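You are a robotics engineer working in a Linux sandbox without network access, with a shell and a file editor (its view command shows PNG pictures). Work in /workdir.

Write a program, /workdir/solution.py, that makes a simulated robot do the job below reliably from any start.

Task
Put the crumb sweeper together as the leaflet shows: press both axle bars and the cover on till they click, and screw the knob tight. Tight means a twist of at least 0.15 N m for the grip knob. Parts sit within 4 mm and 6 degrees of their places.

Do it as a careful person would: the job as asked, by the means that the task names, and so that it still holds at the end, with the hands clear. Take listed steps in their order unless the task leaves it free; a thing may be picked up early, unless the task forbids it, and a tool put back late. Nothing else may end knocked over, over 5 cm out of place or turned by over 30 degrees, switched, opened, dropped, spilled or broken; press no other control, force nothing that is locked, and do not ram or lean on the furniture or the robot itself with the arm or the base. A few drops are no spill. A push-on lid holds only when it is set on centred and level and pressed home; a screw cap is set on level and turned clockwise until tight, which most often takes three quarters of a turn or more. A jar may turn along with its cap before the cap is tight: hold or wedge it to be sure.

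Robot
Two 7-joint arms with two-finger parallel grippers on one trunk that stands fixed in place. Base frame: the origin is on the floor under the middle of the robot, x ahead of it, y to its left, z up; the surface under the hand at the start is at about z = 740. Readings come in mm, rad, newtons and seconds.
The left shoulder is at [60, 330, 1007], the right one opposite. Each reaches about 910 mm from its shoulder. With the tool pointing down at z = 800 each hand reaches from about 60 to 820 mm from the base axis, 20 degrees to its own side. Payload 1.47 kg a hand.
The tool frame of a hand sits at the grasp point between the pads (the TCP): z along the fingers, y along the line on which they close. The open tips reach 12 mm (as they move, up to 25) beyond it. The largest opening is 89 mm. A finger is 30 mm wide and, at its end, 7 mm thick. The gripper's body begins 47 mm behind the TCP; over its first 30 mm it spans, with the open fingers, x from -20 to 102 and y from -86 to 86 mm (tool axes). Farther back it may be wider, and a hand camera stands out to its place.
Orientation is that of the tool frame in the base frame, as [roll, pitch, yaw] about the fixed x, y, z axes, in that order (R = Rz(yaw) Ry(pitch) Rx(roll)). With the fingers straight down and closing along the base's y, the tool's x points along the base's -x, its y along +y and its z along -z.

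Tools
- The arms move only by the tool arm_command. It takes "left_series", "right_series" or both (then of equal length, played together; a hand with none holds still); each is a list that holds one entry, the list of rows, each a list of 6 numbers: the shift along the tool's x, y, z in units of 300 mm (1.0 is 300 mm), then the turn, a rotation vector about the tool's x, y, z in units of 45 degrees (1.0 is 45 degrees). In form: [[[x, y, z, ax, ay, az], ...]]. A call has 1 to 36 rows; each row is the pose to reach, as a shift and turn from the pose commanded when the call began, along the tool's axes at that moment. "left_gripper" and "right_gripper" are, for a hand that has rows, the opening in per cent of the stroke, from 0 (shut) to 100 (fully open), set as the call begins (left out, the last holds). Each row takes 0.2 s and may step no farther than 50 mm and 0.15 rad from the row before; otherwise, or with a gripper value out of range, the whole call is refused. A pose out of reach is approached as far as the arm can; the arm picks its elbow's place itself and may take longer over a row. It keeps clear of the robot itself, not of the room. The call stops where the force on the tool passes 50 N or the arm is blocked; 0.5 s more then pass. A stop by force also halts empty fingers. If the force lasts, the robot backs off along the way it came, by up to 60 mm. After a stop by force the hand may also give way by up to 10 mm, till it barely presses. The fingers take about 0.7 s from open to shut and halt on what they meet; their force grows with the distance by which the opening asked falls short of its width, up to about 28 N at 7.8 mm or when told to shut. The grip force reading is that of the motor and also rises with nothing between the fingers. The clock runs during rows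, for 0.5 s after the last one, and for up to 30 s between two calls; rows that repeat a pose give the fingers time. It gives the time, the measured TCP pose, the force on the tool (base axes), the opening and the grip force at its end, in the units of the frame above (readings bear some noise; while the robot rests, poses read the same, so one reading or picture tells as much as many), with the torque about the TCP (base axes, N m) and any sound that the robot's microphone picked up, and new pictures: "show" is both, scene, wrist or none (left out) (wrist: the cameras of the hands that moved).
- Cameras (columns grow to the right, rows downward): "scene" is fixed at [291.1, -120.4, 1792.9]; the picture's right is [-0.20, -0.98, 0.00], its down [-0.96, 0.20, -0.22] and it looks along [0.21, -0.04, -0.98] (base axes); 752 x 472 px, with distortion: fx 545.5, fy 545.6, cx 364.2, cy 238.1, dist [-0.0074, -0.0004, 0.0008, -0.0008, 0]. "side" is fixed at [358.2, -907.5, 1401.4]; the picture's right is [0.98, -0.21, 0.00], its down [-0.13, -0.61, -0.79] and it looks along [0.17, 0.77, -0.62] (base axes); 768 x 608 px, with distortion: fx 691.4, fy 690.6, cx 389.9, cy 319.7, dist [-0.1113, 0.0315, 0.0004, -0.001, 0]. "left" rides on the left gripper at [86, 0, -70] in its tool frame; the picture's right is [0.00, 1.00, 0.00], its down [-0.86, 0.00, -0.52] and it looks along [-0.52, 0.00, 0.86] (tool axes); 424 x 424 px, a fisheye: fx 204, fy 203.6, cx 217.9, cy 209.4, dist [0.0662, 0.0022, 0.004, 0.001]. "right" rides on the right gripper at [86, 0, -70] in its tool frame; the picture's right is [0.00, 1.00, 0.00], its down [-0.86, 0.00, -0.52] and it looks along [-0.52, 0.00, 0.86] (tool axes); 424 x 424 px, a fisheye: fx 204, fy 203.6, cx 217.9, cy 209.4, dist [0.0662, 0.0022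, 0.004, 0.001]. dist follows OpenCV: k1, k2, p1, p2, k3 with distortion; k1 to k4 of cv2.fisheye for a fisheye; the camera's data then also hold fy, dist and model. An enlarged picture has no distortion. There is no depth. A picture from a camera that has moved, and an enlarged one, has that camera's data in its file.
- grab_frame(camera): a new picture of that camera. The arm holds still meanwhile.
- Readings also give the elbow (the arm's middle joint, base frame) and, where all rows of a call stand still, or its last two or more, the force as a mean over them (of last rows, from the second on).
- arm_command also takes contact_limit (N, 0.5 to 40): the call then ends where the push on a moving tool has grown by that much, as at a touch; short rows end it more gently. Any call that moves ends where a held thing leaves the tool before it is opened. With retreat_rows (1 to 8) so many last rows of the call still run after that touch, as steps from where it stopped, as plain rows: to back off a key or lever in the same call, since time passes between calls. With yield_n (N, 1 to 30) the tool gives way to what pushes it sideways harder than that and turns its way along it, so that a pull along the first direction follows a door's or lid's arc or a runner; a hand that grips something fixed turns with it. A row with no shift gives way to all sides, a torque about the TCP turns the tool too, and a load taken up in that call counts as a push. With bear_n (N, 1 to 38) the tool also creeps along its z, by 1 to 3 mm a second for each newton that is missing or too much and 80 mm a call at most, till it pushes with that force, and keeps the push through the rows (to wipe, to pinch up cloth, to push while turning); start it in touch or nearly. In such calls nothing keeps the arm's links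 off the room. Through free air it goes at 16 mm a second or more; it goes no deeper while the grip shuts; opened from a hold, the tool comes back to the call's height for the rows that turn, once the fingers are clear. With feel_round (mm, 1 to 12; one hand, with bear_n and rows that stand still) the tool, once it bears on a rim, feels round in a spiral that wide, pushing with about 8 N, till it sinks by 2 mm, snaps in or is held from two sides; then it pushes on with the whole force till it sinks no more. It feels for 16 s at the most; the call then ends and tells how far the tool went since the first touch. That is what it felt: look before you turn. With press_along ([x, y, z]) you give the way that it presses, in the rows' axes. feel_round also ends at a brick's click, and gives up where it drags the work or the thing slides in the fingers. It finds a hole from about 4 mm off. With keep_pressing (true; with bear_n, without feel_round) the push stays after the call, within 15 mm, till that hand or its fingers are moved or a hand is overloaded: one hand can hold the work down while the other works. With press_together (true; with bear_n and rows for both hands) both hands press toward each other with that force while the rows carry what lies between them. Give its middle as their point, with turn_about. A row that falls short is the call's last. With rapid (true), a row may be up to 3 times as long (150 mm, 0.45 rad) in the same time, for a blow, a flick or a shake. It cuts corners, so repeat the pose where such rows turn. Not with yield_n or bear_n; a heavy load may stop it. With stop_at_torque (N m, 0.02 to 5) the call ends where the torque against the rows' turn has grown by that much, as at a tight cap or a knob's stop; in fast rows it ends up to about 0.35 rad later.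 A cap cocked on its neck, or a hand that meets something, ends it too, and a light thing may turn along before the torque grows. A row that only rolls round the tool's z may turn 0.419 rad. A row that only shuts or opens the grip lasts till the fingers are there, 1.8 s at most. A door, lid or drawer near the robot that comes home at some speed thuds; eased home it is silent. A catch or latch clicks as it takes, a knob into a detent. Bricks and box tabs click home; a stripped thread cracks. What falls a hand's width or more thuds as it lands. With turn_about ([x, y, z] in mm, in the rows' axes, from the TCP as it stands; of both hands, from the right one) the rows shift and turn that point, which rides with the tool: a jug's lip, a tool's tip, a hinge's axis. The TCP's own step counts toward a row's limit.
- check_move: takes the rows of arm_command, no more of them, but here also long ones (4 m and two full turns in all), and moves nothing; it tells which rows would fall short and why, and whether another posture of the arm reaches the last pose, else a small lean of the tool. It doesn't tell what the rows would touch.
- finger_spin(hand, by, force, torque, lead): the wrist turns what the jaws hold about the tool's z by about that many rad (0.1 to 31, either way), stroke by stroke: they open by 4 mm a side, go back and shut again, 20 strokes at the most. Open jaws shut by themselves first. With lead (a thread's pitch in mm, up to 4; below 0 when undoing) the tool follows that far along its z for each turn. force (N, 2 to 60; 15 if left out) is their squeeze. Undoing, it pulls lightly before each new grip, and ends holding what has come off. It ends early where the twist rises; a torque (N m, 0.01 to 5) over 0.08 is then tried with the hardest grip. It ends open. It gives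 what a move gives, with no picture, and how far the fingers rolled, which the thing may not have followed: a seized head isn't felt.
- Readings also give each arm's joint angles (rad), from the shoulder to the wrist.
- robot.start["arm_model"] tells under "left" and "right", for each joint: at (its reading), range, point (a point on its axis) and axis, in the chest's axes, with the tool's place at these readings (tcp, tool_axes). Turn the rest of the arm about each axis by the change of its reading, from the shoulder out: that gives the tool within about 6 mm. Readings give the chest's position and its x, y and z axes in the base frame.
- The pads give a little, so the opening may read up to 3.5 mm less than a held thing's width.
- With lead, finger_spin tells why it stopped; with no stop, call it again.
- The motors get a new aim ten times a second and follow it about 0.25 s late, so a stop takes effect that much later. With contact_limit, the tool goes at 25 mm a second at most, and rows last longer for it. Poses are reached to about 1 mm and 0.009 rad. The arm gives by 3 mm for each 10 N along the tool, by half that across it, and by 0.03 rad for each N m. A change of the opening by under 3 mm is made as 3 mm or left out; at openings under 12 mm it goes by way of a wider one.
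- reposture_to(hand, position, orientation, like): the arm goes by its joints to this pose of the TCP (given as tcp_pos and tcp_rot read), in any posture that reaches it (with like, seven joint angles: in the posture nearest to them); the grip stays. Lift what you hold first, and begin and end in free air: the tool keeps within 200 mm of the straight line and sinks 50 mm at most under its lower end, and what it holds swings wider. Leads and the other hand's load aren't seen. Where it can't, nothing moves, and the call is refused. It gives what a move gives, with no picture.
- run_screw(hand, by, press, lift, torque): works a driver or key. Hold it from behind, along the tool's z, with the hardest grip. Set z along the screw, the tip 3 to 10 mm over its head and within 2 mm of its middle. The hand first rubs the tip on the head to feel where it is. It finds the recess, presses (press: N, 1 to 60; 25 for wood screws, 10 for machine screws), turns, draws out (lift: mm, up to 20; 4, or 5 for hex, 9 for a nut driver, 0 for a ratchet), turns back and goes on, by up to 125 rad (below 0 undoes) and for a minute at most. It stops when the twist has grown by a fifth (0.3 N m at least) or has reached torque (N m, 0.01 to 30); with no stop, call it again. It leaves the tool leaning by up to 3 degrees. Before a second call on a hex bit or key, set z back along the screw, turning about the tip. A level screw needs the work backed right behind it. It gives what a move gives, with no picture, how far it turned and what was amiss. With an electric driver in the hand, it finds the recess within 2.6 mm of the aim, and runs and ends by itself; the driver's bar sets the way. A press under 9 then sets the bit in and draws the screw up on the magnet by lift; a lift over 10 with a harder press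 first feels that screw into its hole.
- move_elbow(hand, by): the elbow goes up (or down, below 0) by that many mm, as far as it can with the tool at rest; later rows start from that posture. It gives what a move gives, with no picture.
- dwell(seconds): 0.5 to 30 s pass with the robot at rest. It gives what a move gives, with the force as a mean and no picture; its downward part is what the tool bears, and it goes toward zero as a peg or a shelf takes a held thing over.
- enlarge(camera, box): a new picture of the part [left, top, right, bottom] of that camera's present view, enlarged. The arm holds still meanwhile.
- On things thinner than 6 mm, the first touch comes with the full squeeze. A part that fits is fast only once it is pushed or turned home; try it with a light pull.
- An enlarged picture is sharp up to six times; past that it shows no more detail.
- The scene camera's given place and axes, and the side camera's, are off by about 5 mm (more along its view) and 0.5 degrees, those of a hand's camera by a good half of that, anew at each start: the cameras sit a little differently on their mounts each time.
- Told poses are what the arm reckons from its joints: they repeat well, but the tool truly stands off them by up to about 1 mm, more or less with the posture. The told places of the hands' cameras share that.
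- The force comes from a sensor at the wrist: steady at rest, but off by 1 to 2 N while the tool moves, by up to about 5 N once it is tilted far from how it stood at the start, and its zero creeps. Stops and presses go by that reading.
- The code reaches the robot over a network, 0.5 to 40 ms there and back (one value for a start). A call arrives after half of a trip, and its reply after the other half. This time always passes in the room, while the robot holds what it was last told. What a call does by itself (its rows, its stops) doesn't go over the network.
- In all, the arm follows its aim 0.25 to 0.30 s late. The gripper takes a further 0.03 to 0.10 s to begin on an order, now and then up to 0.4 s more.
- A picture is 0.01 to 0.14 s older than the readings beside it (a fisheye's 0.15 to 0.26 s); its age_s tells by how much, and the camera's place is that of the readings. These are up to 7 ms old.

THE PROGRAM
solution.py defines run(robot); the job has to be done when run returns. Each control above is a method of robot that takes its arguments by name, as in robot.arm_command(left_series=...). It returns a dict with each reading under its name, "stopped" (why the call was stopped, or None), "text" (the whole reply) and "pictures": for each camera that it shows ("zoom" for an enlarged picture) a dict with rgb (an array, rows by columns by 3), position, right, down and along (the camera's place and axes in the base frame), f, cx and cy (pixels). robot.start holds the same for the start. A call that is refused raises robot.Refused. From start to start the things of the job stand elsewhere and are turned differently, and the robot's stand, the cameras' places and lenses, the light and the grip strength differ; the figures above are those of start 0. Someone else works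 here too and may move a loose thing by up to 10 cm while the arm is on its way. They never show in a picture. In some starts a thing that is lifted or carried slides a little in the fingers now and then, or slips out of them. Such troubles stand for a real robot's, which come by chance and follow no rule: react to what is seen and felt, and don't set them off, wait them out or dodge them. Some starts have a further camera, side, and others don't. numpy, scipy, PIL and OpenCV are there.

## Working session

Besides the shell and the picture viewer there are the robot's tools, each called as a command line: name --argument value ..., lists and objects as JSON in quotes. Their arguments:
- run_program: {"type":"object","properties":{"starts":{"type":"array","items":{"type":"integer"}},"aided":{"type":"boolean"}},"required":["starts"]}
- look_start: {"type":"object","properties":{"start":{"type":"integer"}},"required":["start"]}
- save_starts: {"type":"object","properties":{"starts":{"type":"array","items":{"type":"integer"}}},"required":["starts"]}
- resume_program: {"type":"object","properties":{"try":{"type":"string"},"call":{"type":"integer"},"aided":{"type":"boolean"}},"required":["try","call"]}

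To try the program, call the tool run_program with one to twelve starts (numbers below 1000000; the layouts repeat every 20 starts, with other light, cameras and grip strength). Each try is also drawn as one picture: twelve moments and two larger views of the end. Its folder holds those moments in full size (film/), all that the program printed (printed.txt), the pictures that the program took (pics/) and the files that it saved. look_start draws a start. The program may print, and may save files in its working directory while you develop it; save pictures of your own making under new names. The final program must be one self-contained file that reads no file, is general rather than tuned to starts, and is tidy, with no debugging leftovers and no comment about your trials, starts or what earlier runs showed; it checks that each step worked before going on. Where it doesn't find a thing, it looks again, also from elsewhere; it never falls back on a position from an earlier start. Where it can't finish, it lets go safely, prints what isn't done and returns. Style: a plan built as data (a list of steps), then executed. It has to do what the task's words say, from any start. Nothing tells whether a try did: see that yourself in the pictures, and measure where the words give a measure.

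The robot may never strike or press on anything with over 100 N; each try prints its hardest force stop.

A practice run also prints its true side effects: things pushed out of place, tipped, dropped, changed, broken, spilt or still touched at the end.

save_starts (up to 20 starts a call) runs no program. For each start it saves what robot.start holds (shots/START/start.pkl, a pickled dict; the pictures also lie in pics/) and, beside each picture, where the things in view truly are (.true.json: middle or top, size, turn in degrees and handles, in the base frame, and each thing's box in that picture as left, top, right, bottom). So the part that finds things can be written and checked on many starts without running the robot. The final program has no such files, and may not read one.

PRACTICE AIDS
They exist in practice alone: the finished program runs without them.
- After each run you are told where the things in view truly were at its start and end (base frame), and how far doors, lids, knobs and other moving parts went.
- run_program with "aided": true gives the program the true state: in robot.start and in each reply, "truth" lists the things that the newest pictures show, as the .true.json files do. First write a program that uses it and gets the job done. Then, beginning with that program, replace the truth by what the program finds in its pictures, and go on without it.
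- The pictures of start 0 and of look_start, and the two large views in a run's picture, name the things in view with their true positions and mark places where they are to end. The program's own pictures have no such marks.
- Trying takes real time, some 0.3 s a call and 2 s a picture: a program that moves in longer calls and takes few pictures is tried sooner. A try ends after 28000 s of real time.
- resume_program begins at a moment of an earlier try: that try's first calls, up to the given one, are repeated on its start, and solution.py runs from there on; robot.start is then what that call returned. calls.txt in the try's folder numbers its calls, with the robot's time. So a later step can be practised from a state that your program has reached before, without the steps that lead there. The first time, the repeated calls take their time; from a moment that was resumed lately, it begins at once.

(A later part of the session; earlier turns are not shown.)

```bash
cd /workdir; cat src/a_head.py src/b_solid.py src/c_parts.py src/d_view.py
```

```text
"""Assembles the crumb sweeper as its leaflet shows.

Every part is known by a small solid model. Parts are found by colour in a plan view of the table
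and then measured by fitting the model's edges to a hand camera's picture. A held part and the
place it goes to are measured in the same picture, and each part is set down by touch.
Lengths are in mm, forces in N, angles in rad.
"""
import contextlib
import functools
import itertools
import math
import operator
import re
from collections import namedtuple

import cv2
import numpy as np
from scipy.spatial.transform import Rotation

TABLE_Z = 740.0
EX, EY, EZ = np.eye(3)
SIDES = (1, -1)
QUARTER = math.pi / 2


# ---------------------------------------------------------------- poses (4 x 4 matrices)

def pose(position=(0, 0, 0), turn=(0, 0, 0)):
    T = np.eye(4)
    T[:3, :3] = Rotation.from_rotvec(np.array(turn, float)).as_matrix()
    T[:3, 3] = position
    return T


def flat(x, y, z, yaw=0.0):
    return pose((x, y, z), (0, 0, yaw))


FINGERS_DOWN = pose(turn=(math.pi, 0, 0))


def inverse(T):
    return np.linalg.inv(T)


def carry(T, points):
    return points @ T[:3, :3].T + T[:3, 3]


def raised(T, height):
    return pose((0, 0, height)) @ T


def levelled(T):
    return flat(*T[:3, 3], yaw_of(T))


def turn_of(T):
    return Rotation.from_matrix(T[:3, :3]).as_rotvec()


def yaw_of(T):
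    return math.atan2(T[1, 0], T[0, 0])


def wrap(angle, period=2 * math.pi):
    return (angle + period / 2) % period - period / 2


def norm(v):
    return float(np.linalg.norm(v))


def unit(v):
    return v / np.maximum(np.linalg.norm(v, axis=-1, keepdims=True), 1e-9)


# ---------------------------------------------------------------- solid models

# Rough colour of each surface; only the sense of the contrast between two of them is used.
PAINT = {"table": (115, 115, 100), "grey": (72, 80, 90), "black": (28, 29, 32),
         "white": (175, 185, 188), "steel": (140, 148, 155), "yellow": (140, 120, 25),
         "green": (45, 110, 70), "blue": (35, 72, 125), "navy": (18, 40, 75),
         "red": (145, 40, 42), "bristle": (50, 47, 36), "unknown": (0, 0, 0)}
PAINTS = list(PAINT)
COLOUR_AXES = np.array([[1 / 3, 1 / 3, 1 / 3], [1, -1, 0], [-0.5, -0.5, 1]], np.float32)
TINTS = np.array(list(PAINT.values()), np.float32) @ COLOUR_AXES.T
TABLE, UNKNOWN = PAINTS.index("table"), PAINTS.index("unknown")


class Solid:
    """A convex body spanned between rings of equally many corners."""

    def __init__(self, paint, rings):
        rings = np.array(rings, float)
        m, n = rings.shape[:2]
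        self.rings = rings
        self.paint = PAINTS.index(paint)
        self.corners = rings.reshape(-1, 3)
        a, b = rings[:-1], np.roll(rings[1:], -1, 1)
        sides = np.cross(b - a, rings[1:] - np.roll(rings[:-1], -1, 1)).reshape(-1, 3)
        caps = [np.cross(r - r[0], np.roll(r, -1, 0) - r[0]).sum(0) for r in rings[[0, -1]]]
        self.normals = unit(np.vstack([sides, caps]))
        on_face = np.vstack([a.reshape(-1, 3), rings[0, 0], rings[-1, 0]])
        outward = np.sign((self.normals * (on_face - self.corners.mean(0))).sum(1))
        self.normals *= outward[:, None]
        self.offsets = (self.normals * on_face).sum(1)
        edges = []
        for i in range(m):
            for j in range(n):
                below = (i - 1) * n + j if i else (m - 1) * n
                above = i * n + j if i < m - 1 else (m - 1) * n + 1
                edges.append((i * n + j, i * n + (j + 1) % n, below, above))
                if i < m - 1:
                    edges.append((i * n + j, (i + 1) * n + j, i * n + j, i * n + (j - 1) % n))
        self.edges = np.array(edges)
        faces = self.normals[self.edges[:, 2:]]
        self.sharp = (faces[:, 0] * faces[:, 1]).sum(1) < 0.8
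        self.centre = (self.corners.min(0) + self.corners.max(0)) / 2
        self.radius = np.linalg.norm(self.corners - self.centre, axis=1).max()

    def moved(self, T):
        return Solid(PAINTS[self.paint], carry(T, self.rings))


def box(paint, xs, ys, zs):
    outline = [(xs[0], ys[0]), (xs[1], ys[0]), (xs[1], ys[1]), (xs[0], ys[1])]
    return Solid(paint, [[(x, y, z) for x, y in outline] for z in zs])


def slab(paint, outline, ys):
    return Solid(paint, [[(x, y, z) for x, z in outline] for y in ys])


def turned(paint, profile, axis=2, at=(0, 0, 0), sides=28):
    """A body of revolution; the profile lists (place along the axis, radius)."""
    angles = np.arange(sides) * 2 * math.pi / sides
    rings = [np.c_[r * np.cos(angles), r * np.sin(angles), np.full(sides, h)] for h, r in profile]
    return Solid(paint, np.roll(rings, axis - 2, 2) + at)


def rounded(paint, levels):
    """A block with round upright corners; levels list (z, half length, half width, radius)."""
    rings = []
    for z, x, y, r in levels:
        rings.append([(sx * (x - r) + r * math.cos(a), sy * (y - r) + r * math.sin(a), z)
                      for k, (sx, sy) in enumerate([(1, 1), (-1, 1), (-1, -1), (1, -1)])
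                      for a in (k + np.arange(4) / 3) * math.pi / 2])
    return Solid(paint, rings)


def first_hits(bodies, eye, rays):
    """Distance, paint and surface normal of what each ray meets; bodies are (solids, pose)."""
    reach = np.full(len(rays), np.inf)
    paint = np.full(len(rays), TABLE)
    normal = np.tile(EZ, (len(rays), 1))
    for solids, T in bodies:
        start, along = carry(inverse(T), eye), rays @ T[:3, :3]
        for solid in solids:
            to_centre = solid.centre - start
            near = np.flatnonzero(to_centre @ to_centre - (along @ to_centre) ** 2 < solid.radius ** 2)
            if not near.size:
                continue
            slope = along[near] @ solid.normals.T
            slope[slope == 0] = 1e-12
            crossing = (solid.offsets - solid.normals @ start) / slope
            entries = np.where(slope < 0, crossing, -np.inf)
            face, entry = entries.argmax(1), entries.max(1)
            leave = np.where(slope > 0, crossing, np.inf).min(1)
            hit = (entry < leave) & (entry > 0) & (entry < reach[near])
            reach[near[hit]] = entry[hit]
            paint[near[hit]] = solid.paint
            normal[near[hit]] = solid.normals[face[hit]] @ T[:3, :3].T
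    return reach, paint, normal


def heights(bodies, points):
    """The height of whatever lies topmost at each of these places."""
    eye = points.mean(0) + 1e4 * EZ
    return np.maximum(eye[2] - first_hits(bodies, eye, unit(points - eye))[0], TABLE_Z)


def edge_samples(solids, eye, spacing):
    """Points and directions along the creases and outlines that face the eye (model axes)."""
    points, tangents = [], []
    for solid in solids:
        facing = (solid.normals @ eye > solid.offsets)[solid.edges[:, 2:]]
        shown = (facing[:, 0] != facing[:, 1]) | (facing[:, 0] & solid.sharp)
        a, b = solid.corners[solid.edges[shown, 0]], solid.corners[solid.edges[shown, 1]]
        lengths = np.linalg.norm(b - a, axis=1)
        counts = np.diff(np.round(np.r_[0, np.cumsum(lengths)] / spacing)).astype(int)
        which = np.repeat(np.arange(len(a)), counts)
        share = (np.arange(len(which)) - (np.cumsum(counts) - counts)[which] + 0.5) / counts[which]
        points.append(a[which] + share[:, None] * (b - a)[which])
        tangents.append(unit(b - a)[which])
    return np.vstack(points), np.vstack(tangents)



# ---------------------------------------------------------------- the parts (x is the long axis)

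def chassis_solids():
    notches = [(-77, 2.85, 6.6), (-19, 2.85, 9.8), (0, 4.35, 11), (19, 2.85, 9.8), (77, 2.85, 6.6)]
    stops = [-96] + [x + k * half for x, half, _ in notches for k in (-1, 1)] + [96]
    solids = []
    for s in SIDES:
        rail = (s * 36, s * 46)
        for a, b in zip(stops[::2], stops[1::2]):
            solids.append(slab("grey", [(a, 0), (b, 0), (b, 18), (b - 2, 20), (a + 2, 20), (a, 18)], rail))
        solids += [box("grey", (x - half, x + half), rail, (0, floor)) for x, half, floor in notches]
        solids += [turned("grey", [(20, 2), (26.2, 2), (27, 1.4)], at=(t * 49, s * 41, 0), sides=10) for t in SIDES]
        solids += [box("grey", (s * a, s * b), (-36, 36), (0, top))
                   for a, b, top in [(32, 34, 8), (34, 62, 3), (62, 64, 8), (92, 96, 8.3)]]
    return solids


def spindle_solids(body, radius, end, end_from, end_radius, bevel):
    solids = [turned(body, [(-end_from, radius), (end_from, radius)], 0)]
    for s in SIDES:
        rim = [(end_from, -bevel), (end_from + bevel, 0), (34.9 - bevel, 0), (34.9, -bevel)]
        solids.append(turned(end, [(s * x, end_radius + r) for x, r in rim], 0))
        solids.append(turned("steel", [(s * 34.9, 2.5), (s * 44.4, 2.5), (s * 45, 1.9)], 0, sides=12))
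    return solids


def finger_solids(opening, paint="black"):
    """The two fingers in the tool's axes; what lies farther back only hides things."""
    def blade(half, end, r):
        arc = [(half - r + r * math.cos(a), end - r + r * math.sin(a)) for a in np.arange(4) * math.pi / 6]
        return [(half, end - 40)] + arc + [(-x, z) for x, z in arc[::-1]] + [(-half, end - 40)]

    tip, y = tip_reach(opening), opening / 2
    solids = []
    for s in SIDES:
        solids += [slab(paint, blade(14.6, tip - 1.5, 3.2), (s * y, s * (y + 2))),
                   slab(paint, blade(15.6, tip, 4.1), (s * (y + 2), s * (y + 6.9))),
                   box(paint, (-7.7, 7.7), (s * (y + 6.9), s * (y + 13.85)), (tip - 45, tip - 11.8)),
                   box("unknown", (-22, 22), (s * (y - 1), s * (y + 45)), (-70, tip - 38))]
    return solids + [box("unknown", (-30, 35), (-90, 90), (-200, -47))]


def tip_reach(opening):
    """How far the finger tips stand beyond the TCP."""
    return float(np.interp(opening, [0, 16, 30, 40, 50, 70, 80, 89], [25, 25.2, 24.9, 24, 22.7, 18.7, 15.6, 12.3]))


class Kind:
    """A kind of part. It is gripped across `width` with the finger tips at the pose `tips`;
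    `rest` is its origin's height over the table, `period` the turn after which it looks the same.
    A part that has rolled over about its long axis is a kind of its own."""

    def __init__(self, name, solids, width=0, tips=None, rest=0.0, period=math.pi, roll=0.0):
        self.name, self.solids, self.width, self.tips = name, solids, width, tips
        self.rest, self.period, self.roll = rest, period, roll
        corners = np.vstack([solid.corners for solid in solids])
        self.low, self.high = corners.min(0), corners.max(0)
        self.middle = (self.low + self.high) / 2

    def rolled(self, angle, period=2 * math.pi, width=None, tips=flat(0, 0, -2)):
        """The same part lying on the table after a roll that takes its top toward -y."""
        turn = pose(turn=(angle, 0, 0))
        askew = Kind(self.name, [solid.moved(turn) for solid in self.solids])
        half, shift = askew.high - askew.middle, pose(-askew.middle)
        return Kind(self.name, [solid.moved(shift) for solid in askew.solids], width or 2 * half[1], tips,
                    half[2], period, angle)

    def turns(self):
        return [flat(0, 0, 0, yaw) for yaw in np.arange(0, 6.2, self.period or QUARTER / 2)]

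    def grip(self):
        """The part's pose in the tool's axes when it is held as meant."""
        return inverse(self.tips @ FINGERS_DOWN @ flat(0, 0, -tip_reach(self.width)))

    def gap(self, T, points):
        """Distance of these points from the part's outline on the table."""
        local = np.abs(carry(inverse(levelled(T)), points)[..., :2])
        return np.linalg.norm(np.maximum(local - self.high[:2], 0), axis=-1)

    def outline(self, T):
        steps = np.linspace(-1, 1, 7)
        return carry(T, np.array([(x, y, 0) for x in steps for y in steps]) * self.high)


CHASSIS = Kind("chassis", chassis_solids())
AXLE = Kind("wheel axle", spindle_solids("white", 5, "black", 27, 9, 1), 10, flat(0, 0, -4.5), rest=9)
ROLLER = Kind("brush roller", spindle_solids("bristle", 11.5, "yellow", 31.7, 11.9, 0.65), 23.5, flat(0, 0, -4.5),
              rest=12)
COMB = Kind("comb", [box("green", (-34.9, 34.9), (-4, 4), (0, 22.8)), box("green", (-31, 31), (-4.6, 4.6), (1.5, 14.5))]
            + [box("green", (s * 34.9, s * 44.7), (-4, 4), (5.3, 13.4)) for s in SIDES], 8, flat(0, 0, 15))
PAN = Kind("crumb pan", [rounded("blue", [(0, 33.2, 12.1, 2.5), (1.2, 34.3, 13.25, 3.7), (23.5, 35, 13.5, 3.7),
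                                          (24, 34.6, 13, 3.2)]),
                         rounded("navy", [(23, 33.2, 11.75, 2), (24.05, 33.2, 11.75, 2)])], 27, flat(0, 0, 16.5))
BAR = Kind("axle bar", [box("white", (-93, 93), (-5, 5), (0, 10))]
           + [turned("black", [(9, 2.6), (10.05, 2.6)], at=(s * 49, 0, 0), sides=12) for s in SIDES],
           10, flat(-21, 0, 4))
COVER = Kind("cover", [box("red", (-99.4, 99.4), (-49.35, 49.35), (0, 17.4)),
                       turned("red", [(17.4, 16.1), (31.5, 16.1), (32.5, 15.1)]),
                       turned("steel", [(32.5, 4), (43.2, 4), (44, 3.2)], sides=14)], 33, flat(0, 0, 20, QUARTER))
KNOB = Kind("grip knob", [turned("black", [(0, 14.1), (10, 14.1)]),
                          turned("black", [(10, 13), (18.6, 20.3), (23, 21.9), (31.2, 21.9), (32.7, 19.4), (35, 10)])],
            43.5, flat(0, 0, 17), period=0)
KNOB_ON_ITS_HEAD = KNOB.rolled(math.pi, period=0, width=28.2, tips=flat(0, 0, 8))
ROLLED_OVER = {COMB: [COMB.rolled(QUARTER), COMB.rolled(math.pi, math.pi)],
               PAN: [PAN.rolled(QUARTER), PAN.rolled(math.pi)],
               BAR: [BAR.rolled(QUARTER, math.pi)], KNOB: [KNOB.rolled(1.25), KNOB.rolled(1.65), KNOB_ON_ITS_HEAD]}


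# ---------------------------------------------------------------- pictures and model fitting

Edges = namedtuple("Edges", "points across contrast")
Fit = namedtuple("Fit", "pose support count points targets across weights")


def shaded(paint, normal):
    return TINTS[paint] * (0.6 + 0.4 * np.clip(normal[:, 2:], 0, 1))


class View:
    """One picture with its camera, which stands where it is told to unless `camera` is given."""

    def __init__(self, picture, camera=None, hides=()):
        self.rgb = np.asarray(picture["rgb"])
        if camera is None:
            axes = np.array([picture["right"], picture["down"], picture["along"]], float).T
            camera = pose(picture["position"], Rotation.from_matrix(axes).as_rotvec())
        self.pose = camera
        self.focal = np.array([picture["f"], picture.get("fy", picture["f"])], float)
        self.middle = np.array([picture["cx"], picture["cy"]], float)
        self.model, self.dist = picture.get("model"), picture.get("dist")
        self.hides = list(hides)
        self.size = np.array(self.rgb.shape[1::-1])
        self.tints = cv2.GaussianBlur(self.rgb.astype(np.float32), (0, 0), 0.6) @ COLOUR_AXES.T

    @property
    def eye(self):
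        return self.pose[:3, 3]

    def project(self, points, camera=None):
        x, y, z = np.moveaxis(carry(inverse(self.pose if camera is None else camera), points), -1, 0)
        if self.model == "fisheye":
            r = np.hypot(x, y) + 1e-9
            angle = np.arctan2(r, z)
            gain = angle * np.polyval([*self.dist[::-1], 1], angle ** 2) / r
            x, y = x * gain, y * gain
        else:
            x, y = x / np.maximum(z, 1), y / np.maximum(z, 1)
            if self.model == "radial":
                k1, k2, p1, p2, k3 = self.dist
                r2 = np.minimum(x * x + y * y, 1.5)
                gain = np.polyval([k3, k2, k1, 1], r2)
                x, y = (x * gain + 2 * p1 * x * y + p2 * (r2 + 2 * x * x),
                        y * gain + 2 * p2 * x * y + p1 * (r2 + 2 * y * y))
        return np.stack([x, y], -1) * self.focal + self.middle

    def shows(self, pixels, margin=4):
        inside = ((pixels > margin) & (pixels < self.size - 1 - margin)).all(-1)
        if self.model == "fisheye":
            inside &= np.linalg.norm(pixels - self.middle, axis=-1) < 1.1 * self.focal[0]
        return inside

    def sample(self, pixels, image=None):
        """The picture's values at an (n, m, 2) array of pixel places."""
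        image = self.tints if image is None else image
        return cv2.remap(image, pixels.astype(np.float32), None, cv2.INTER_LINEAR,
                         borderMode=cv2.BORDER_REPLICATE)

    def mm_per_pixel(self, point):
        step = self.project(np.array([point, point + self.pose[:3, 0]]))
        return 1 / norm(step[1] - step[0])

    def edges(self, solids, T, others=()):
        """The model's edges that this picture should show, with the contrast expected of each."""
        scale = self.mm_per_pixel(T[:3, 3])
        local, tangents = edge_samples(solids, carry(inverse(T), self.eye), max(1.0, 2.5 * scale))
        points, tangents = carry(T, local), tangents @ T[:3, :3].T
        pixels = self.project(points)
        rays = unit(points - self.eye)
        aside = unit(np.cross(tangents, rays))
        bodies = [(solids, T), *others, *self.hides]
        distance = np.linalg.norm(points - self.eye, axis=1)
        keep = self.shows(pixels) & (first_hits(bodies, self.eye, rays)[0] > distance - 0.3)
        keep &= np.linalg.norm(np.cross(tangents, rays), axis=1) > 0.25
        hues, tints = [], []
        for gap in (2.2, 0.7, -0.7, -2.2):
            _, paint, normal = first_hits(bodies, self.eye, unit(points + gap * scale * aside - self.eye))
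            keep &= paint != UNKNOWN
            hues.append(TINTS[paint, 1:])
            tints.append(shaded(paint, normal))
        contrast = tints[1] - tints[2]
        before, own, after = np.linalg.norm(np.diff(tints, axis=0), axis=2)
        keep &= (own > 20) & (np.maximum(before, after) < np.maximum(25, 0.55 * own))
        contrast[np.linalg.norm(hues[1] - hues[2], axis=1) > 35, 0] *= 0.25
        along = unit(self.project(points + 0.2 * tangents) - pixels)
        across = along[:, ::-1] * (1, -1)
        across *= np.sign((across * (self.project(points + 0.2 * aside) - pixels)).sum(1))[:, None]
        return Edges(local[keep], across[keep], unit(contrast[keep]))

    def edge_strength(self, edges, T, steps, adapt):
        """Contrast in the expected sense at each edge point, so many pixels across the edge;
        with `adapt`, the colours found beside the edge correct that sense."""
        pixels = self.project(carry(T, edges.points))
        places = pixels[:, None] + np.r_[steps[0] - 0.5, steps, steps[-1] + 0.5][:, None] * edges.across[:, None]
        along = edges.across[:, None, ::-1] * (1, -1)
        profile = sum(self.sample(places + k * along) for k in (-1, 0, 1)) / 3
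        sense = edges.contrast
        if adapt:
            seen = unit((profile[:, -3] - profile[:, 2]) * (1, 0.4, 0.4))
            sense = np.where((unit(profile[:, -3] - profile[:, 2]) * sense).sum(1, keepdims=True) > 0.2, seen, sense)
        return pixels, ((profile[:, 2:] - profile[:, :-2]) * sense[:, None]).sum(2)

    def likeness(self, kind, T, others):
        """How well the picture's light and dark go with those of a part at T, from -1 to 1."""
        points = carry(T, np.random.default_rng(0).uniform(kind.low, kind.high, (3000, 3)))
        rays, pixels = unit(points - self.eye), self.project(points)
        reach, paint, normal = first_hits([(kind.solids, T)], self.eye, rays)
        shown = self.shows(pixels) & (reach < first_hits([*others, *self.hides], self.eye, rays)[0])
        both = np.array([shaded(paint, normal)[shown, 0], self.sample(pixels[None])[0, shown, 0]])
        both -= both.sum(1, keepdims=True) / max(shown.sum(), 1)
        return float(unit(both[0]) @ unit(both[1]))


def search(view, solids, T, span, others=()):
    """The pose within `span` (shifts and turns in the model's axes) whose edges match best."""
    edges = view.edges(solids, T, others)
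    if len(edges.points) < 12:
        return T
    pick = np.linspace(0, len(edges.points) - 1, min(len(edges.points), 220)).astype(int)
    points, across, contrast = (a[pick] for a in edges)
    scale = view.mm_per_pixel(T[:3, 3])
    lever = np.sqrt([(points[:, [1, 2]] ** 2).sum(1).max(), (points[:, [0, 2]] ** 2).sum(1).max(),
                     (points[:, :2] ** 2).sum(1).max()])
    span = np.array(span, float)
    travel = span * np.r_[1, 1, 1, lever]
    step = max(1.2 * scale, 0.5)
    while np.prod(2 * np.ceil(travel / step) + 1) > 5000:
        step *= 1.15
    blur = max(0.6 * step / scale, 0.7)
    image = cv2.GaussianBlur(view.tints, (0, 0), blur)
    grid = np.stack(np.meshgrid(*[np.linspace(-s, s, 2 * int(n) + 1) for s, n in
                                  zip(span, np.ceil(travel / step))]), -1).reshape(-1, 6)
    turns = Rotation.from_rotvec(grid[:, 3:]).as_matrix()
    pixels = view.project(carry(T, points @ turns.transpose(0, 2, 1) + grid[:, None, :3]))
    rise = view.sample(pixels + blur * across, image) - view.sample(pixels - blur * across, image)
    best = grid[np.tanh((rise * contrast).sum(2) / 20).sum(1).argmax()]
    T = T @ pose(best[:3], best[3:])
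    if step > max(2 * scale, 0.8):
        return search(view, solids, T, np.minimum(span, 1.3 * step / np.r_[1, 1, 1, lever]), others)
    return T


def refine(view, solids, T, sigma, others=(), prior=None):
    """Least-squares fit of the model's edges; `sigma` tells how well the prior pose is known."""
    prior = T if prior is None else prior
    sigma = np.maximum(sigma, 1e-5)
    for radius in (3.5, 2.5, 2.0):
        edges = view.edges(solids, T, others)
        if len(edges.points) < 12:
            return Fit(T, 0.0, 0, None, None, None, None)
        steps = np.arange(-radius - 0.5, radius + 0.6, 0.5)
        pixels, strength = view.edge_strength(edges, T, steps, adapt=radius < 2.5)
        inner = strength[:, 1:-1]
        peaks = (inner >= strength[:, :-2]) & (inner > strength[:, 2:]) & (inner > 2.0)
        k = (peaks * inner * np.exp(-0.5 * (steps[1:-1] / radius) ** 2)).argmax(1)
        rows = np.arange(len(k))
        before, peak, after = (strength[rows, k + i] for i in range(3))
        shift = steps[k + 1] + 0.25 * (before - after) / np.minimum(before - 2 * peak + after, -1e-6)
        found = peaks[rows, k]
        targets = pixels + (found * shift)[:, None] * edges.across
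        trust = found * np.clip(peak / 8, 0, 1)

        def misses(U):
            return ((view.project(carry(U, edges.points)) - targets) * edges.across).sum(1)

        for _ in range(4):
            miss = misses(T)
            nudges = np.diag([1e-2] * 3 + [1e-4] * 3)
            slopes = np.stack([(misses(T @ pose(d[:3], d[3:])) - miss) / d.max() for d in nudges], 1)
            weights = trust / (1 + (miss / (0.3 * radius)) ** 2)
            off = inverse(prior) @ T
            normal = slopes.T * weights @ slopes + np.diag(sigma ** -2)
            step = -np.linalg.solve(normal, slopes.T @ (weights * miss) + np.r_[off[:3, 3], turn_of(off)] / sigma ** 2)
            T = T @ pose(step[:3], step[3:])
    support = float((found & (np.abs(misses(T)) < 1.0)).mean())
    return Fit(T, support, len(k), edges.points, targets, edges.across, weights)
```

```bash
cd /workdir; cat src/e_find.py src/f_hand.py src/g_bench.py
```

```text
# ---------------------------------------------------------------- finding things by colour

PLAN_STEP = 2.0
PLAN_POINTS = np.stack(np.meshgrid(np.arange(150, 960, PLAN_STEP), np.arange(-680, 520, PLAN_STEP),
                                   [TABLE_Z + 10]), -1)[:, :, 0]
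WORK_AREA = (np.abs(PLAN_POINTS[..., :2] - (500, -40)) < (240, 420)).all(-1)
# Bounds of log brightness, log(red / green) and log(blue / green), each against the table's.
SHADES = {"table": [((-0.6, -0.06, -0.08), (0.3, 0.06, 0.045))],
          "white": [((0.12, -0.1, 0.03), (2, 0.05, 0.2))],
          "dark": [((-4, -0.2, 0.06), (-0.1, 0.06, 0.28)), ((-4, -0.2, -0.12), (-0.5, 0.1, 0.28))],
          "yellow": [((-4, 0.0, -3), (1, 0.3, -0.15))],
          "green": [((-4, -3, -0.6), (1, -0.18, -0.05))],
          "blue": [((-4, -3, 0.25), (1, -0.15, 3))],
          "red": [((-4, 0.3, -0.2), (1, 3, 0.4))]}
SHADE_OF = np.array([{"grey": "dark", "black": "dark", "navy": "blue", "bristle": "yellow"}.get(p, p) for p in PAINTS])
LEVEL = np.array([5, 5, 0.1, 0.001, 0.001, 0.1])


class PlanView:
    """A picture spread out on the table and sorted into shades."""

    def __init__(self, view):
        self.view = view
        pixels = view.project(PLAN_POINTS)
        rays = unit(PLAN_POINTS - view.eye)
        seen = view.shows(pixels) & (rays[..., 2] < -0.5)
        seen[seen] = np.isinf(first_hits(view.hides, view.eye, rays[seen])[0])
        self.seen = seen
        blur = max(0.5, 0.4 * PLAN_STEP / view.mm_per_pixel(np.median(PLAN_POINTS[seen], 0)))
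        rgb = view.sample(pixels, cv2.GaussianBlur(view.rgb.astype(np.float32), (0, 0), blur)) + 6
        colour = np.log(np.dstack([rgb.mean(2), rgb[..., 0] / rgb[..., 1], rgb[..., 2] / rgb[..., 1]]))
        lit = seen & (colour[..., 0] > 3.7)
        bins = np.arange(-0.25, 0.15, 0.01)
        counts = np.histogram2d(*colour[lit & WORK_AREA, 1:].T, [bins, bins])[0]
        hue = bins[np.array(np.unravel_index(cv2.GaussianBlur(counts, (0, 0), 1.5).argmax(), counts.shape))] + 0.005
        bare = lit & (np.abs(colour[..., 1:] - hue).max(2) < 0.04)
        sums = cv2.blur(np.dstack([colour[..., 0] * bare, bare]), (75, 75))
        usual = np.median(colour[bare, 0]) if bare.any() else 4.6
        colour[..., 0] -= (sums[..., 0] + 0.02 * usual) / (sums[..., 1] + 0.02)
        colour[..., 1:] -= hue
        self.maps = {shade: (seen & np.any([cv2.inRange(colour, *b) for b in bounds], 0)).astype(np.float32)
                     for shade, bounds in SHADES.items()}

    def candidates(self, kind, allowed):
        """Poses at which the shades lie as they do on the part and on the table around it."""
        best, angle = np.zeros((2, *allowed.shape), np.float32)
        for yaw in np.arange(0, kind.period or 0.01, min(0.2, 8 / kind.high[0])):
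            shares = [cv2.filter2D(self.maps[shade], -1, mask / mask.sum(), borderType=cv2.BORDER_CONSTANT)
                      for shade, mask in stencils(kind, yaw).items()]
            score = np.prod(np.maximum(shares, 0), 0) ** (2 / len(shares)) * allowed
            angle[score > best] = yaw
            best = np.maximum(best, score)
        for _ in range(4):
            spot = np.unravel_index(best.argmax(), best.shape)
            if best[spot] < 0.25:
                return
            T = flat(*PLAN_POINTS[spot][:2], TABLE_Z + kind.rest, angle[spot])
            yield T, best[spot]
            best[kind.gap(T, PLAN_POINTS) < 12] = 0

    def find(self, kind, allowed):
        """Poses of such parts, the surest first."""
        found = []
        for T, score in self.candidates(kind, allowed):
            T = search(self.view, kind.solids, T, (14, 14, 0, 0, 0, 0.2 if kind.period else 0))
            fit = refine(self.view, kind.solids, T, LEVEL)
            if fit.support > 0.5 and score * fit.support > 0.25:
                found.append((score * fit.support, fit.pose))
        return [T for _, T in sorted(found, key=lambda f: -f[0])]

    def agreement(self, solids, T, others):
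        """How well the shades bear out a body at T: the share of its least matching shade."""
        near = np.linalg.norm(PLAN_POINTS - T[:3, 3], axis=-1) < 160
        eye, rays = self.view.eye, unit(PLAN_POINTS[near] - self.view.eye)
        reach, paint, _ = first_hits([(solids, T)], eye, rays)
        shown = (reach < first_hits([*others, *self.view.hides], eye, rays)[0]) & self.seen[near]
        areas = {shade: shown & (SHADE_OF[paint] == shade) for shade in SHADES}
        return min((self.maps[shade][near][area].mean() for shade, area in areas.items()
                    if area.sum() > 0.2 * shown.sum()), default=0.0)

    def patches(self, kind, bodies, margin):
        """Patches of the part's colour that lie `margin` clear of that colour on the known bodies;
        each as a pose along it."""
        shade, known = SHADE_OF[kind.solids[0].paint], np.zeros(self.seen.shape, np.uint8)
        eye = self.view.eye
        known[self.seen] = SHADE_OF[first_hits(bodies, eye, unit(PLAN_POINTS[self.seen] - eye))[1]] == shade
        clear = cv2.distanceTransform(1 - known, cv2.DIST_L2, 3) > margin / PLAN_STEP
        odd = self.maps[shade].astype(np.uint8) * clear
        odd = cv2.morphologyEx(cv2.morphologyEx(odd, cv2.MORPH_CLOSE, np.ones((3, 3))), cv2.MORPH_OPEN, np.ones((3, 3)))
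        count, labels, stats, _ = cv2.connectedComponentsWithStats(odd)
        usual = stencils(kind, 0.0)[shade].sum()
        for label in sorted(range(1, count), key=lambda label: -stats[label, cv2.CC_STAT_AREA]):
            if 0.25 < stats[label, cv2.CC_STAT_AREA] / usual < 5 and WORK_AREA[labels == label].any():
                cells = PLAN_POINTS[labels == label]
                along = np.linalg.eigh(np.cov(cells[:, :2].T))[1][:, 1]
                yield flat(*cells.mean(0), math.atan2(along[1], along[0]))

    def leaflet(self):
        """Outline of the standing leaflet as it covers the plan."""
        return broad_patch(self.maps["white"] * (PLAN_POINTS[..., 0] >= 560))

    def table(self):
        return broad_patch(self.maps["table"])


def broad_patch(mask):
    """The convex outline of the largest broad patch in a plan view's mask, or None."""
    def rims(image):
        return cv2.findContours(image, cv2.RETR_EXTERNAL, cv2.CHAIN_APPROX_SIMPLE)[0]

    mask = cv2.morphologyEx(mask.astype(np.uint8), cv2.MORPH_CLOSE, np.ones((3, 3)))
    filled = cv2.drawContours(np.zeros_like(mask), rims(mask), -1, 1, -1)
    rim = max(rims(cv2.morphologyEx(filled, cv2.MORPH_OPEN, np.ones((13, 13)))), key=cv2.contourArea, default=None)
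    if rim is None or cv2.contourArea(rim) * PLAN_STEP ** 2 < 12000:
        return None
    columns, rows = cv2.convexHull(rim)[:, 0].T
    return PLAN_POINTS[rows, columns, :2].astype(np.float32)


@functools.lru_cache(maxsize=None)
def stencils(kind, yaw):
    """Where each shade shows when the part is seen from straight above, and a rim of table round it."""
    half = math.ceil((norm(kind.high[:2]) + 14) / PLAN_STEP)
    line = np.arange(-half, half + 1) * PLAN_STEP
    points = np.stack(np.meshgrid(line, line, [0]), -1).reshape(-1, 3)
    eye = 1e4 * EZ
    paint = first_hits([(kind.solids, flat(0, 0, 0, yaw))], eye, unit(points - eye))[1].reshape(len(line), -1)
    shade = SHADE_OF[paint]
    away = cv2.distanceTransform((paint == TABLE).astype(np.uint8), cv2.DIST_L2, 3) * PLAN_STEP
    masks = {name: shade == name for name in SHADES if (shade == name).sum() > 0.1 * (paint != TABLE).sum()}
    masks["table"] = (away > 5) & (away < 13)
    return {name: mask.astype(np.float32) for name, mask in masks.items()}

# ---------------------------------------------------------------- one arm and its hand

STROKE = 89.0
GIVE = 0.55  # how far the commanded pose lies beyond the real one, per newton of push
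SHOULDERS = {"left": np.array([60.0, 330.0, 1007.0]), "right": np.array([60.0, -330.0, 1007.0])}
PARKED = {"left": flat(380, 520, 1000, 1.05) @ FINGERS_DOWN, "right": flat(380, -520, 1000, -1.05) @ FINGERS_DOWN}
CAMERA_MOUNT = pose((86, 0, -70), (0, -0.5437, 0)) @ pose(turn=(0, 0, QUARTER))


class Setback(Exception):
    """This attempt at a step went wrong; the step can be begun again."""


class Undone(Setback):
    """What the step before had done no longer holds."""


def between(A, B, step=45.0, turn=0.14):
    """Evenly spaced poses on the straight way from A to B, B included."""
    shift, spin = B[:3, 3] - A[:3, 3], turn_of(inverse(A) @ B)
    n = max(1, math.ceil(norm(shift) / step), math.ceil(norm(spin) / turn))
    return [pose(shift * i / n) @ A @ pose(turn=spin * i / n) for i in range(1, n + 1)]


def wrist_of(T):
    return carry(T, -247 * EZ)


def bearing(side, T):
    offset = wrist_of(T) - SHOULDERS[side]
    return math.atan2(offset[1], offset[0])


def wrist_turn(side, T):
    """The hand's turn from pointing its camera away from the shoulder; it cannot pass half a turn."""
    return wrap(yaw_of(T) - bearing(side, T))


def spare_reach(side, T):
    """How much farther the arm could stretch at this pose."""
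    offset = wrist_of(T) - SHOULDERS[side]
    along = offset @ T[:3, 2]
    return 649 - math.hypot(along, norm(offset - along * T[:3, 2]) - 76)


class Hand:
    def __init__(self, robot, side):
        self.robot, self.side = robot, side
        self.mount, self.mount_support = CAMERA_MOUNT, 0.0
        self.table_z = TABLE_Z
        self.held, self.easy_joints, self.heard = None, None, []
        self.read(robot.start)
        self.aim = self.pose

    def read(self, reply):
        self.pose = np.eye(4)
        self.pose[:3, :3] = Rotation.from_euler("xyz", reply[self.side + "_tcp_rot"]).as_matrix()
        self.pose[:3, 3] = reply[self.side + "_tcp_pos"]
        self.force = np.array(reply[self.side + "_contact_force"], float)
        self.torque = np.array(reply[self.side + "_torque"], float)
        self.opening = reply[self.side + "_opening"]
        self.joints = np.array(reply[self.side + "_joint angles"], float)
        self.elbow = np.array(reply[self.side + "_elbow"], float)
        self.heard += re.findall("snap|pop", str(reply.get("heard")))
        return reply

    def play(self, poses, opening=None, **options):
        """Go through these poses; returns why the arm stopped early, or None."""
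        for first in range(0, len(poses), 36):
            batch = poses[first:first + 36]
            steps = [inverse(self.aim) @ T for T in batch]
            rows = [[*map(float, T[:3, 3] / 300), *map(float, turn_of(T) / (math.pi / 4))] for T in steps]
            arguments = {self.side + "_series": [rows], **options}
            if opening is not None:
                arguments[self.side + "_gripper"] = float(np.clip(100 * opening / STROKE, 0, 100))
            stopped = self.read(self.robot.arm_command(**arguments))["stopped"]
            off = inverse(batch[-1]) @ self.pose
            if stopped or norm(off[:3, 3]) > 2 or norm(turn_of(off)) > 0.03:
                self.aim = self.pose
            else:
                self.aim = batch[-1] @ pose(0.1 * off[:3, 3], 0.1 * turn_of(off))
            if stopped:
                return stopped
        return None

    def go(self, T, opening=None, step=45.0, rest=2, **options):
        return self.play(between(self.aim, T, step) + [T] * rest, opening, **options)

    def grip(self, opening):
        self.play([self.aim] * 2, opening)

    def settle(self, T):
        """Go to T as nearly as the arm can; it moves in whole millimetres."""
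        self.go(T, step=10)
        miss = (T[:3, 3] - self.pose[:3, 3]) * (1, 1, 0)
        if np.abs(miss).max() > 0.7:
            self.go(pose(np.round(miss) * (np.abs(miss) > 0.7)) @ self.aim)

    def lower(self, depth, limit=4.0, step=2.5):
        """Go straight down until something is touched; tells whether it was."""
        start = self.aim
        stopped = self.go(raised(start, -depth), step=step, rest=1, contact_limit=limit)
        self.aim = raised(start, self.aim[2, 3] - start[2, 3])
        return bool(stopped)

    def bear(self, force, rows=5):
        """Push along the fingers; returns the point near their tips at which the push is met."""
        start, before, twist = self.aim, self.force, self.torque
        self.play([start] * rows, bear_n=force)
        self.aim = raised(start, self.pose[2, 3] - start[2, 3] - GIVE * max(self.force[2], 0))
        push, tips = self.force - before, carry(self.pose, 28 * EZ)
        moment = 1000 * (self.torque - twist) - np.cross(tips - self.pose[:3, 3], push)
        return tips + np.cross(EZ, moment) / max(push[2], 1.0)

    def roll(self, angle, pace, **options):
        """Turn about the fingers' own axis; clockwise from above is positive."""
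        start, turns = self.aim, np.linspace(0, angle, int(abs(angle) / pace) + 2)[1:]
        stopped = self.play([start @ flat(0, 0, 0, turn) for turn in turns], **options)
        if "bear_n" in options and not stopped:
            self.aim = raised(start @ flat(0, 0, 0, angle), self.pose[2, 3] - start[2, 3] - GIVE * self.force[2])
        return stopped

    def rise(self, height, way=EZ):
        """Go up by so much from where the hand really is, also out of a push."""
        goal = pose(height * way) @ raised(self.aim, self.pose[2, 3] - self.aim[2, 3])
        if "left the tool" in str(self.go(goal, step=15, rest=1)):
            self.go(goal, step=15, rest=1)

    def route(self, T, height, step):
        """Up to `height`, across with the wrist turning the way that it can, and down to T."""
        A, B = (raised(U, max(0, height - U[2, 3])) for U in (self.aim, T))
        actual = self.joints[6] * (1 if self.side == "left" else -1)
        spin = wrist_turn(self.side, B) + bearing(self.side, B) - bearing(self.side, A)
        spin -= actual + wrap(wrist_turn(self.side, A) - actual)
        level = pose(turn=(0, 0, -spin)) @ B
        level[:3, 3] = B[:3, 3]
        n = max(len(between(A, level, step)), math.ceil((abs(spin) + norm(turn_of(inverse(A) @ level))) / 0.14))
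        across = []
        for i in range(1, n + 1):
            U = pose(turn=(0, 0, spin * i / n)) @ A @ pose(turn=turn_of(inverse(A) @ level) * i / n)
            U[:3, 3] = A[:3, 3] + (B[:3, 3] - A[:3, 3]) * i / n
            across.append(U)
        return between(self.aim, A, step) + across + between(B, T, step) + [T] * 2

    def is_at(self, T):
        off = inverse(T) @ self.pose
        return norm(off[:3, 3]) < 10 and norm(turn_of(off)) < 0.1

    def travel(self, T, height, opening=None):
        """Go to T by way of `height`; tells whether the hand got there."""
        return not self.play(self.route(T, height, 22 if self.held else 45), opening) and self.is_at(T)

    def park(self):
        """Go out of the way; an arm that has wound itself up goes back to its first parked posture."""
        T = PARKED[self.side]
        there = self.is_at(T) or self.travel(T, 920)
        if there and self.easy_joints is None:
            self.easy_joints = self.joints
        if not there or np.abs(self.joints - self.easy_joints).max() > 0.8:
            self.go(raised(levelled(self.aim), max(0, 950 - self.aim[2, 3])) @ FINGERS_DOWN)
            like = {} if self.easy_joints is None else {"like": self.easy_joints.tolist()}
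            self.read(self.robot.reposture_to(hand=self.side, position=T[:3, 3].tolist(), **like,
                                              orientation=Rotation.from_matrix(T[:3, :3]).as_euler("xyz").tolist()))
            self.aim = self.pose
        if not self.is_at(T):
            raise Setback(f"the {self.side} arm does not get out of the way")

    def look(self, calibrate=False):
        """A picture of the hand's camera; the empty fingers in it can tell how the camera is mounted."""
        picture = self.robot.grab_frame(camera=self.side)["pictures"][self.side]
        if calibrate and self.mount_support < 0.9:
            view, fingers = View(picture, self.pose @ CAMERA_MOUNT), finger_solids(self.opening)
            rough = search(view, fingers, self.pose, (10, 8, 10, 0, 0, 0))
            fit = refine(view, fingers, rough, np.array([5, 5, 5, 0.003, 0.003, 0.003]), prior=self.pose)
            if fit.support > self.mount_support:
                self.mount, self.mount_support = inverse(fit.pose) @ view.pose, fit.support
        return View(picture, self.pose @ self.mount, [(finger_solids(self.opening, "unknown"), self.pose)])

    def bulk(self):
        """Rough bodies of the arm, for what it hides from other cameras."""
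        bodies = [([box("unknown", (-50, 125), (-90, 90), (-300, 25))], self.pose)]
        for a, b in ((wrist_of(self.pose), self.elbow), (self.elbow, SHOULDERS[self.side])):
            swing = Rotation.align_vectors([unit(b - a)], [EZ])[0].as_rotvec()
            bodies.append(([turned("unknown", [(-60, 85), (norm(b - a) + 60, 85)], sides=8)], pose(a, swing)))
        return bodies


# ---------------------------------------------------------------- what is known of the table

Thing = namedtuple("Thing", "kind pose")
Held = namedtuple("Held", "kind grip width origin")

LOOKOUTS = [("left", 430, 220), ("right", 430, -360), ("right", 430, -80), ("left", 570, 180), ("right", 570, -300)]
TRAVEL_HEIGHT = TABLE_Z + 125
HAND_CORNERS = np.array([(x, s * y, z) for s in SIDES for x, y, z in
                         [(16, 30, 25), (-16, 30, 25), (20, 73, -47), (-20, 73, -47), (112, 28, -50),
                          (120, 28, -95), (55, 60, -150), (-55, 60, -150)]], float)
LEAFLET_LEAN = 0.55
EDGE_MARGIN = 40


def headroom(T):
    """How far the hand, all but its fingers, stays over the table at this pose."""
    return carry(T, HAND_CORNERS[HAND_CORNERS[:, 2] < 0])[:, 2].min() - TABLE_Z


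class Bench:
    """The two hands, the loose parts and the sweeper as far as it is built."""

    def __init__(self, robot, parts):
        self.robot = robot
        self.hands = [Hand(robot, side) for side in SHOULDERS]
        self.active = None
        self.parts = parts
        self.loose, self.fitted = [], []
        self.chassis, self.sweeper = None, CHASSIS
        self.table, self.leaflet = None, None
        self.overturned = None

    def use(self, hand):
        """Only one arm is over the table at a time."""
        for other in self.hands:
            if other is not hand:
                other.park()
        self.active = hand

    def build(self, fitted):
        self.fitted = fitted
        solids = [solid.moved(seat) for kind, seat in fitted for solid in kind.solids]
        self.sweeper = Kind("sweeper", CHASSIS.solids + solids)

    def forget(self, thing):
        self.loose = [other for other in self.loose if other is not thing]

    def things(self):
        return self.loose + ([] if self.chassis is None else [Thing(self.sweeper, self.chassis)])

    def bodies_near(self, T, but=None):
        return [(thing.kind.solids, thing.pose) for thing in self.things()
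                if thing is not but and thing.kind.gap(thing.pose, T[:3, 3]) < 150]

    def clearance(self, points, but=None):
        gaps = [thing.kind.gap(thing.pose, points).min() for thing in self.things() if thing is not but]
        return min(gaps, default=1e3)

    def overhang(self, points):
        """By how much these points come too near to the table's edge."""
        if self.table is None:
            return 0
        return max(0, EDGE_MARGIN - min(cv2.pointPolygonTest(self.table, (x, y), True) for x, y, _ in points))

    def leaflet_gap(self, points):
        if self.leaflet is None:
            return 1e3
        return min(LEAFLET_LEAN * (z - TABLE_Z) - cv2.pointPolygonTest(self.leaflet, (x, y), True)
                   for x, y, z in points)

    def strain(self, hand, T):
        """How awkward a pose is for this hand; infinite where it cannot be taken."""
        spare = min(spare_reach(hand.side, U) for U in (T, raised(T, 50)))
        turn, gap = abs(wrist_turn(hand.side, T)), self.leaflet_gap(carry(T, HAND_CORNERS))
        cramped = any(norm(wrist_of(T) - shoulder) < 205 for shoulder in SHOULDERS.values())
        if spare < 5 or turn > 2.5 or gap < 8 or cramped:
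            return math.inf
        return max(0, 70 - spare) + 8 * turn ** 2 + 2 * max(0, 40 - gap)

    def free_spot(self, kind, cost):
        """A bare place with room for the fingers round the part; `cost` rates a pose there."""
        best, best_cost = None, math.inf
        for x, y, yaw in itertools.product(range(340, 641, 20), range(-300, 301, 20), np.arange(8) * QUARTER / 2):
            T = flat(x, y, TABLE_Z + kind.rest, yaw)
            outline = kind.outline(T)
            room, overhang = self.clearance(outline), self.overhang(outline)
            crowding = 6 * max(0, 50 - room) + 0.1 * math.hypot(x - 450, y) + 10 * overhang
            total = crowding + cost(T) if room > 12 and overhang < 20 and crowding < best_cost else math.inf
            if total < best_cost:
                best, best_cost = T, total
        if best is None:
            raise Setback(f"there is no room to put the {kind.name} down")
        return best

    def open_table(self):
        """The places of the plan at which a part that is not yet known may lie."""
        allowed = np.ones(PLAN_POINTS.shape[:2], np.uint8)
        if self.leaflet is not None:
            cv2.fillConvexPoly(allowed, ((self.leaflet - PLAN_POINTS[0, 0, :2]) / PLAN_STEP).astype(np.int32), 0)
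        for thing in self.things():
            allowed[thing.kind.gap(thing.pose, PLAN_POINTS) == 0] = 0
        return allowed

    def missing(self, kind):
        if kind is CHASSIS:
            return self.chassis is None
        known = self.loose + self.fitted + [hand.held for hand in self.hands if hand.held]
        return self.parts.count(kind) - sum(thing.kind.name == kind.name for thing in known)

    def spot(self, plan, kinds):
        """Take note of the missing parts of these kinds that a plan view shows."""
        for kind in kinds:
            if kind is CHASSIS and self.chassis is None:
                self.chassis = next(iter(plan.find(self.sweeper, self.open_table())), None)
            elif self.missing(kind) > 0:
                self.loose += [Thing(kind, T) for T in plan.find(kind, self.open_table())[:self.missing(kind)]]

    def overviews(self):
        """Plan views of the table, one after another: from the fixed cameras, then from the hands'."""
        self.use(None)
        arms = [body for hand in self.hands for body in hand.bulk()]
        pictures = [self.robot.grab_frame(camera=camera)["pictures"][camera]
                    for camera in ("scene", "side") if camera in self.robot.start["pictures"]]
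        for picture in pictures:
            plan = PlanView(View(picture, hides=arms))
            if self.table is None:
                self.table = plan.table()
            if self.leaflet is None:
                self.leaflet = plan.leaflet()
            yield plan
        for side, x, y in LOOKOUTS:
            hand = next(hand for hand in self.hands if hand.side == side)
            self.use(hand)
            hand.travel(flat(x, y, 960, math.copysign(QUARTER, SHOULDERS[side][1])) @ FINGERS_DOWN, 960, 40)
            yield PlanView(hand.look(calibrate=True))

    def survey(self, needed):
        """Find everything afresh, and look on from elsewhere while a needed part is missing."""
        self.loose, self.chassis = [], None
        for plan in self.overviews():
            self.spot(plan, [CHASSIS, COVER, BAR, PAN, ROLLER, AXLE, COMB, KNOB])
            if not any(map(self.missing, needed)):
                return
```

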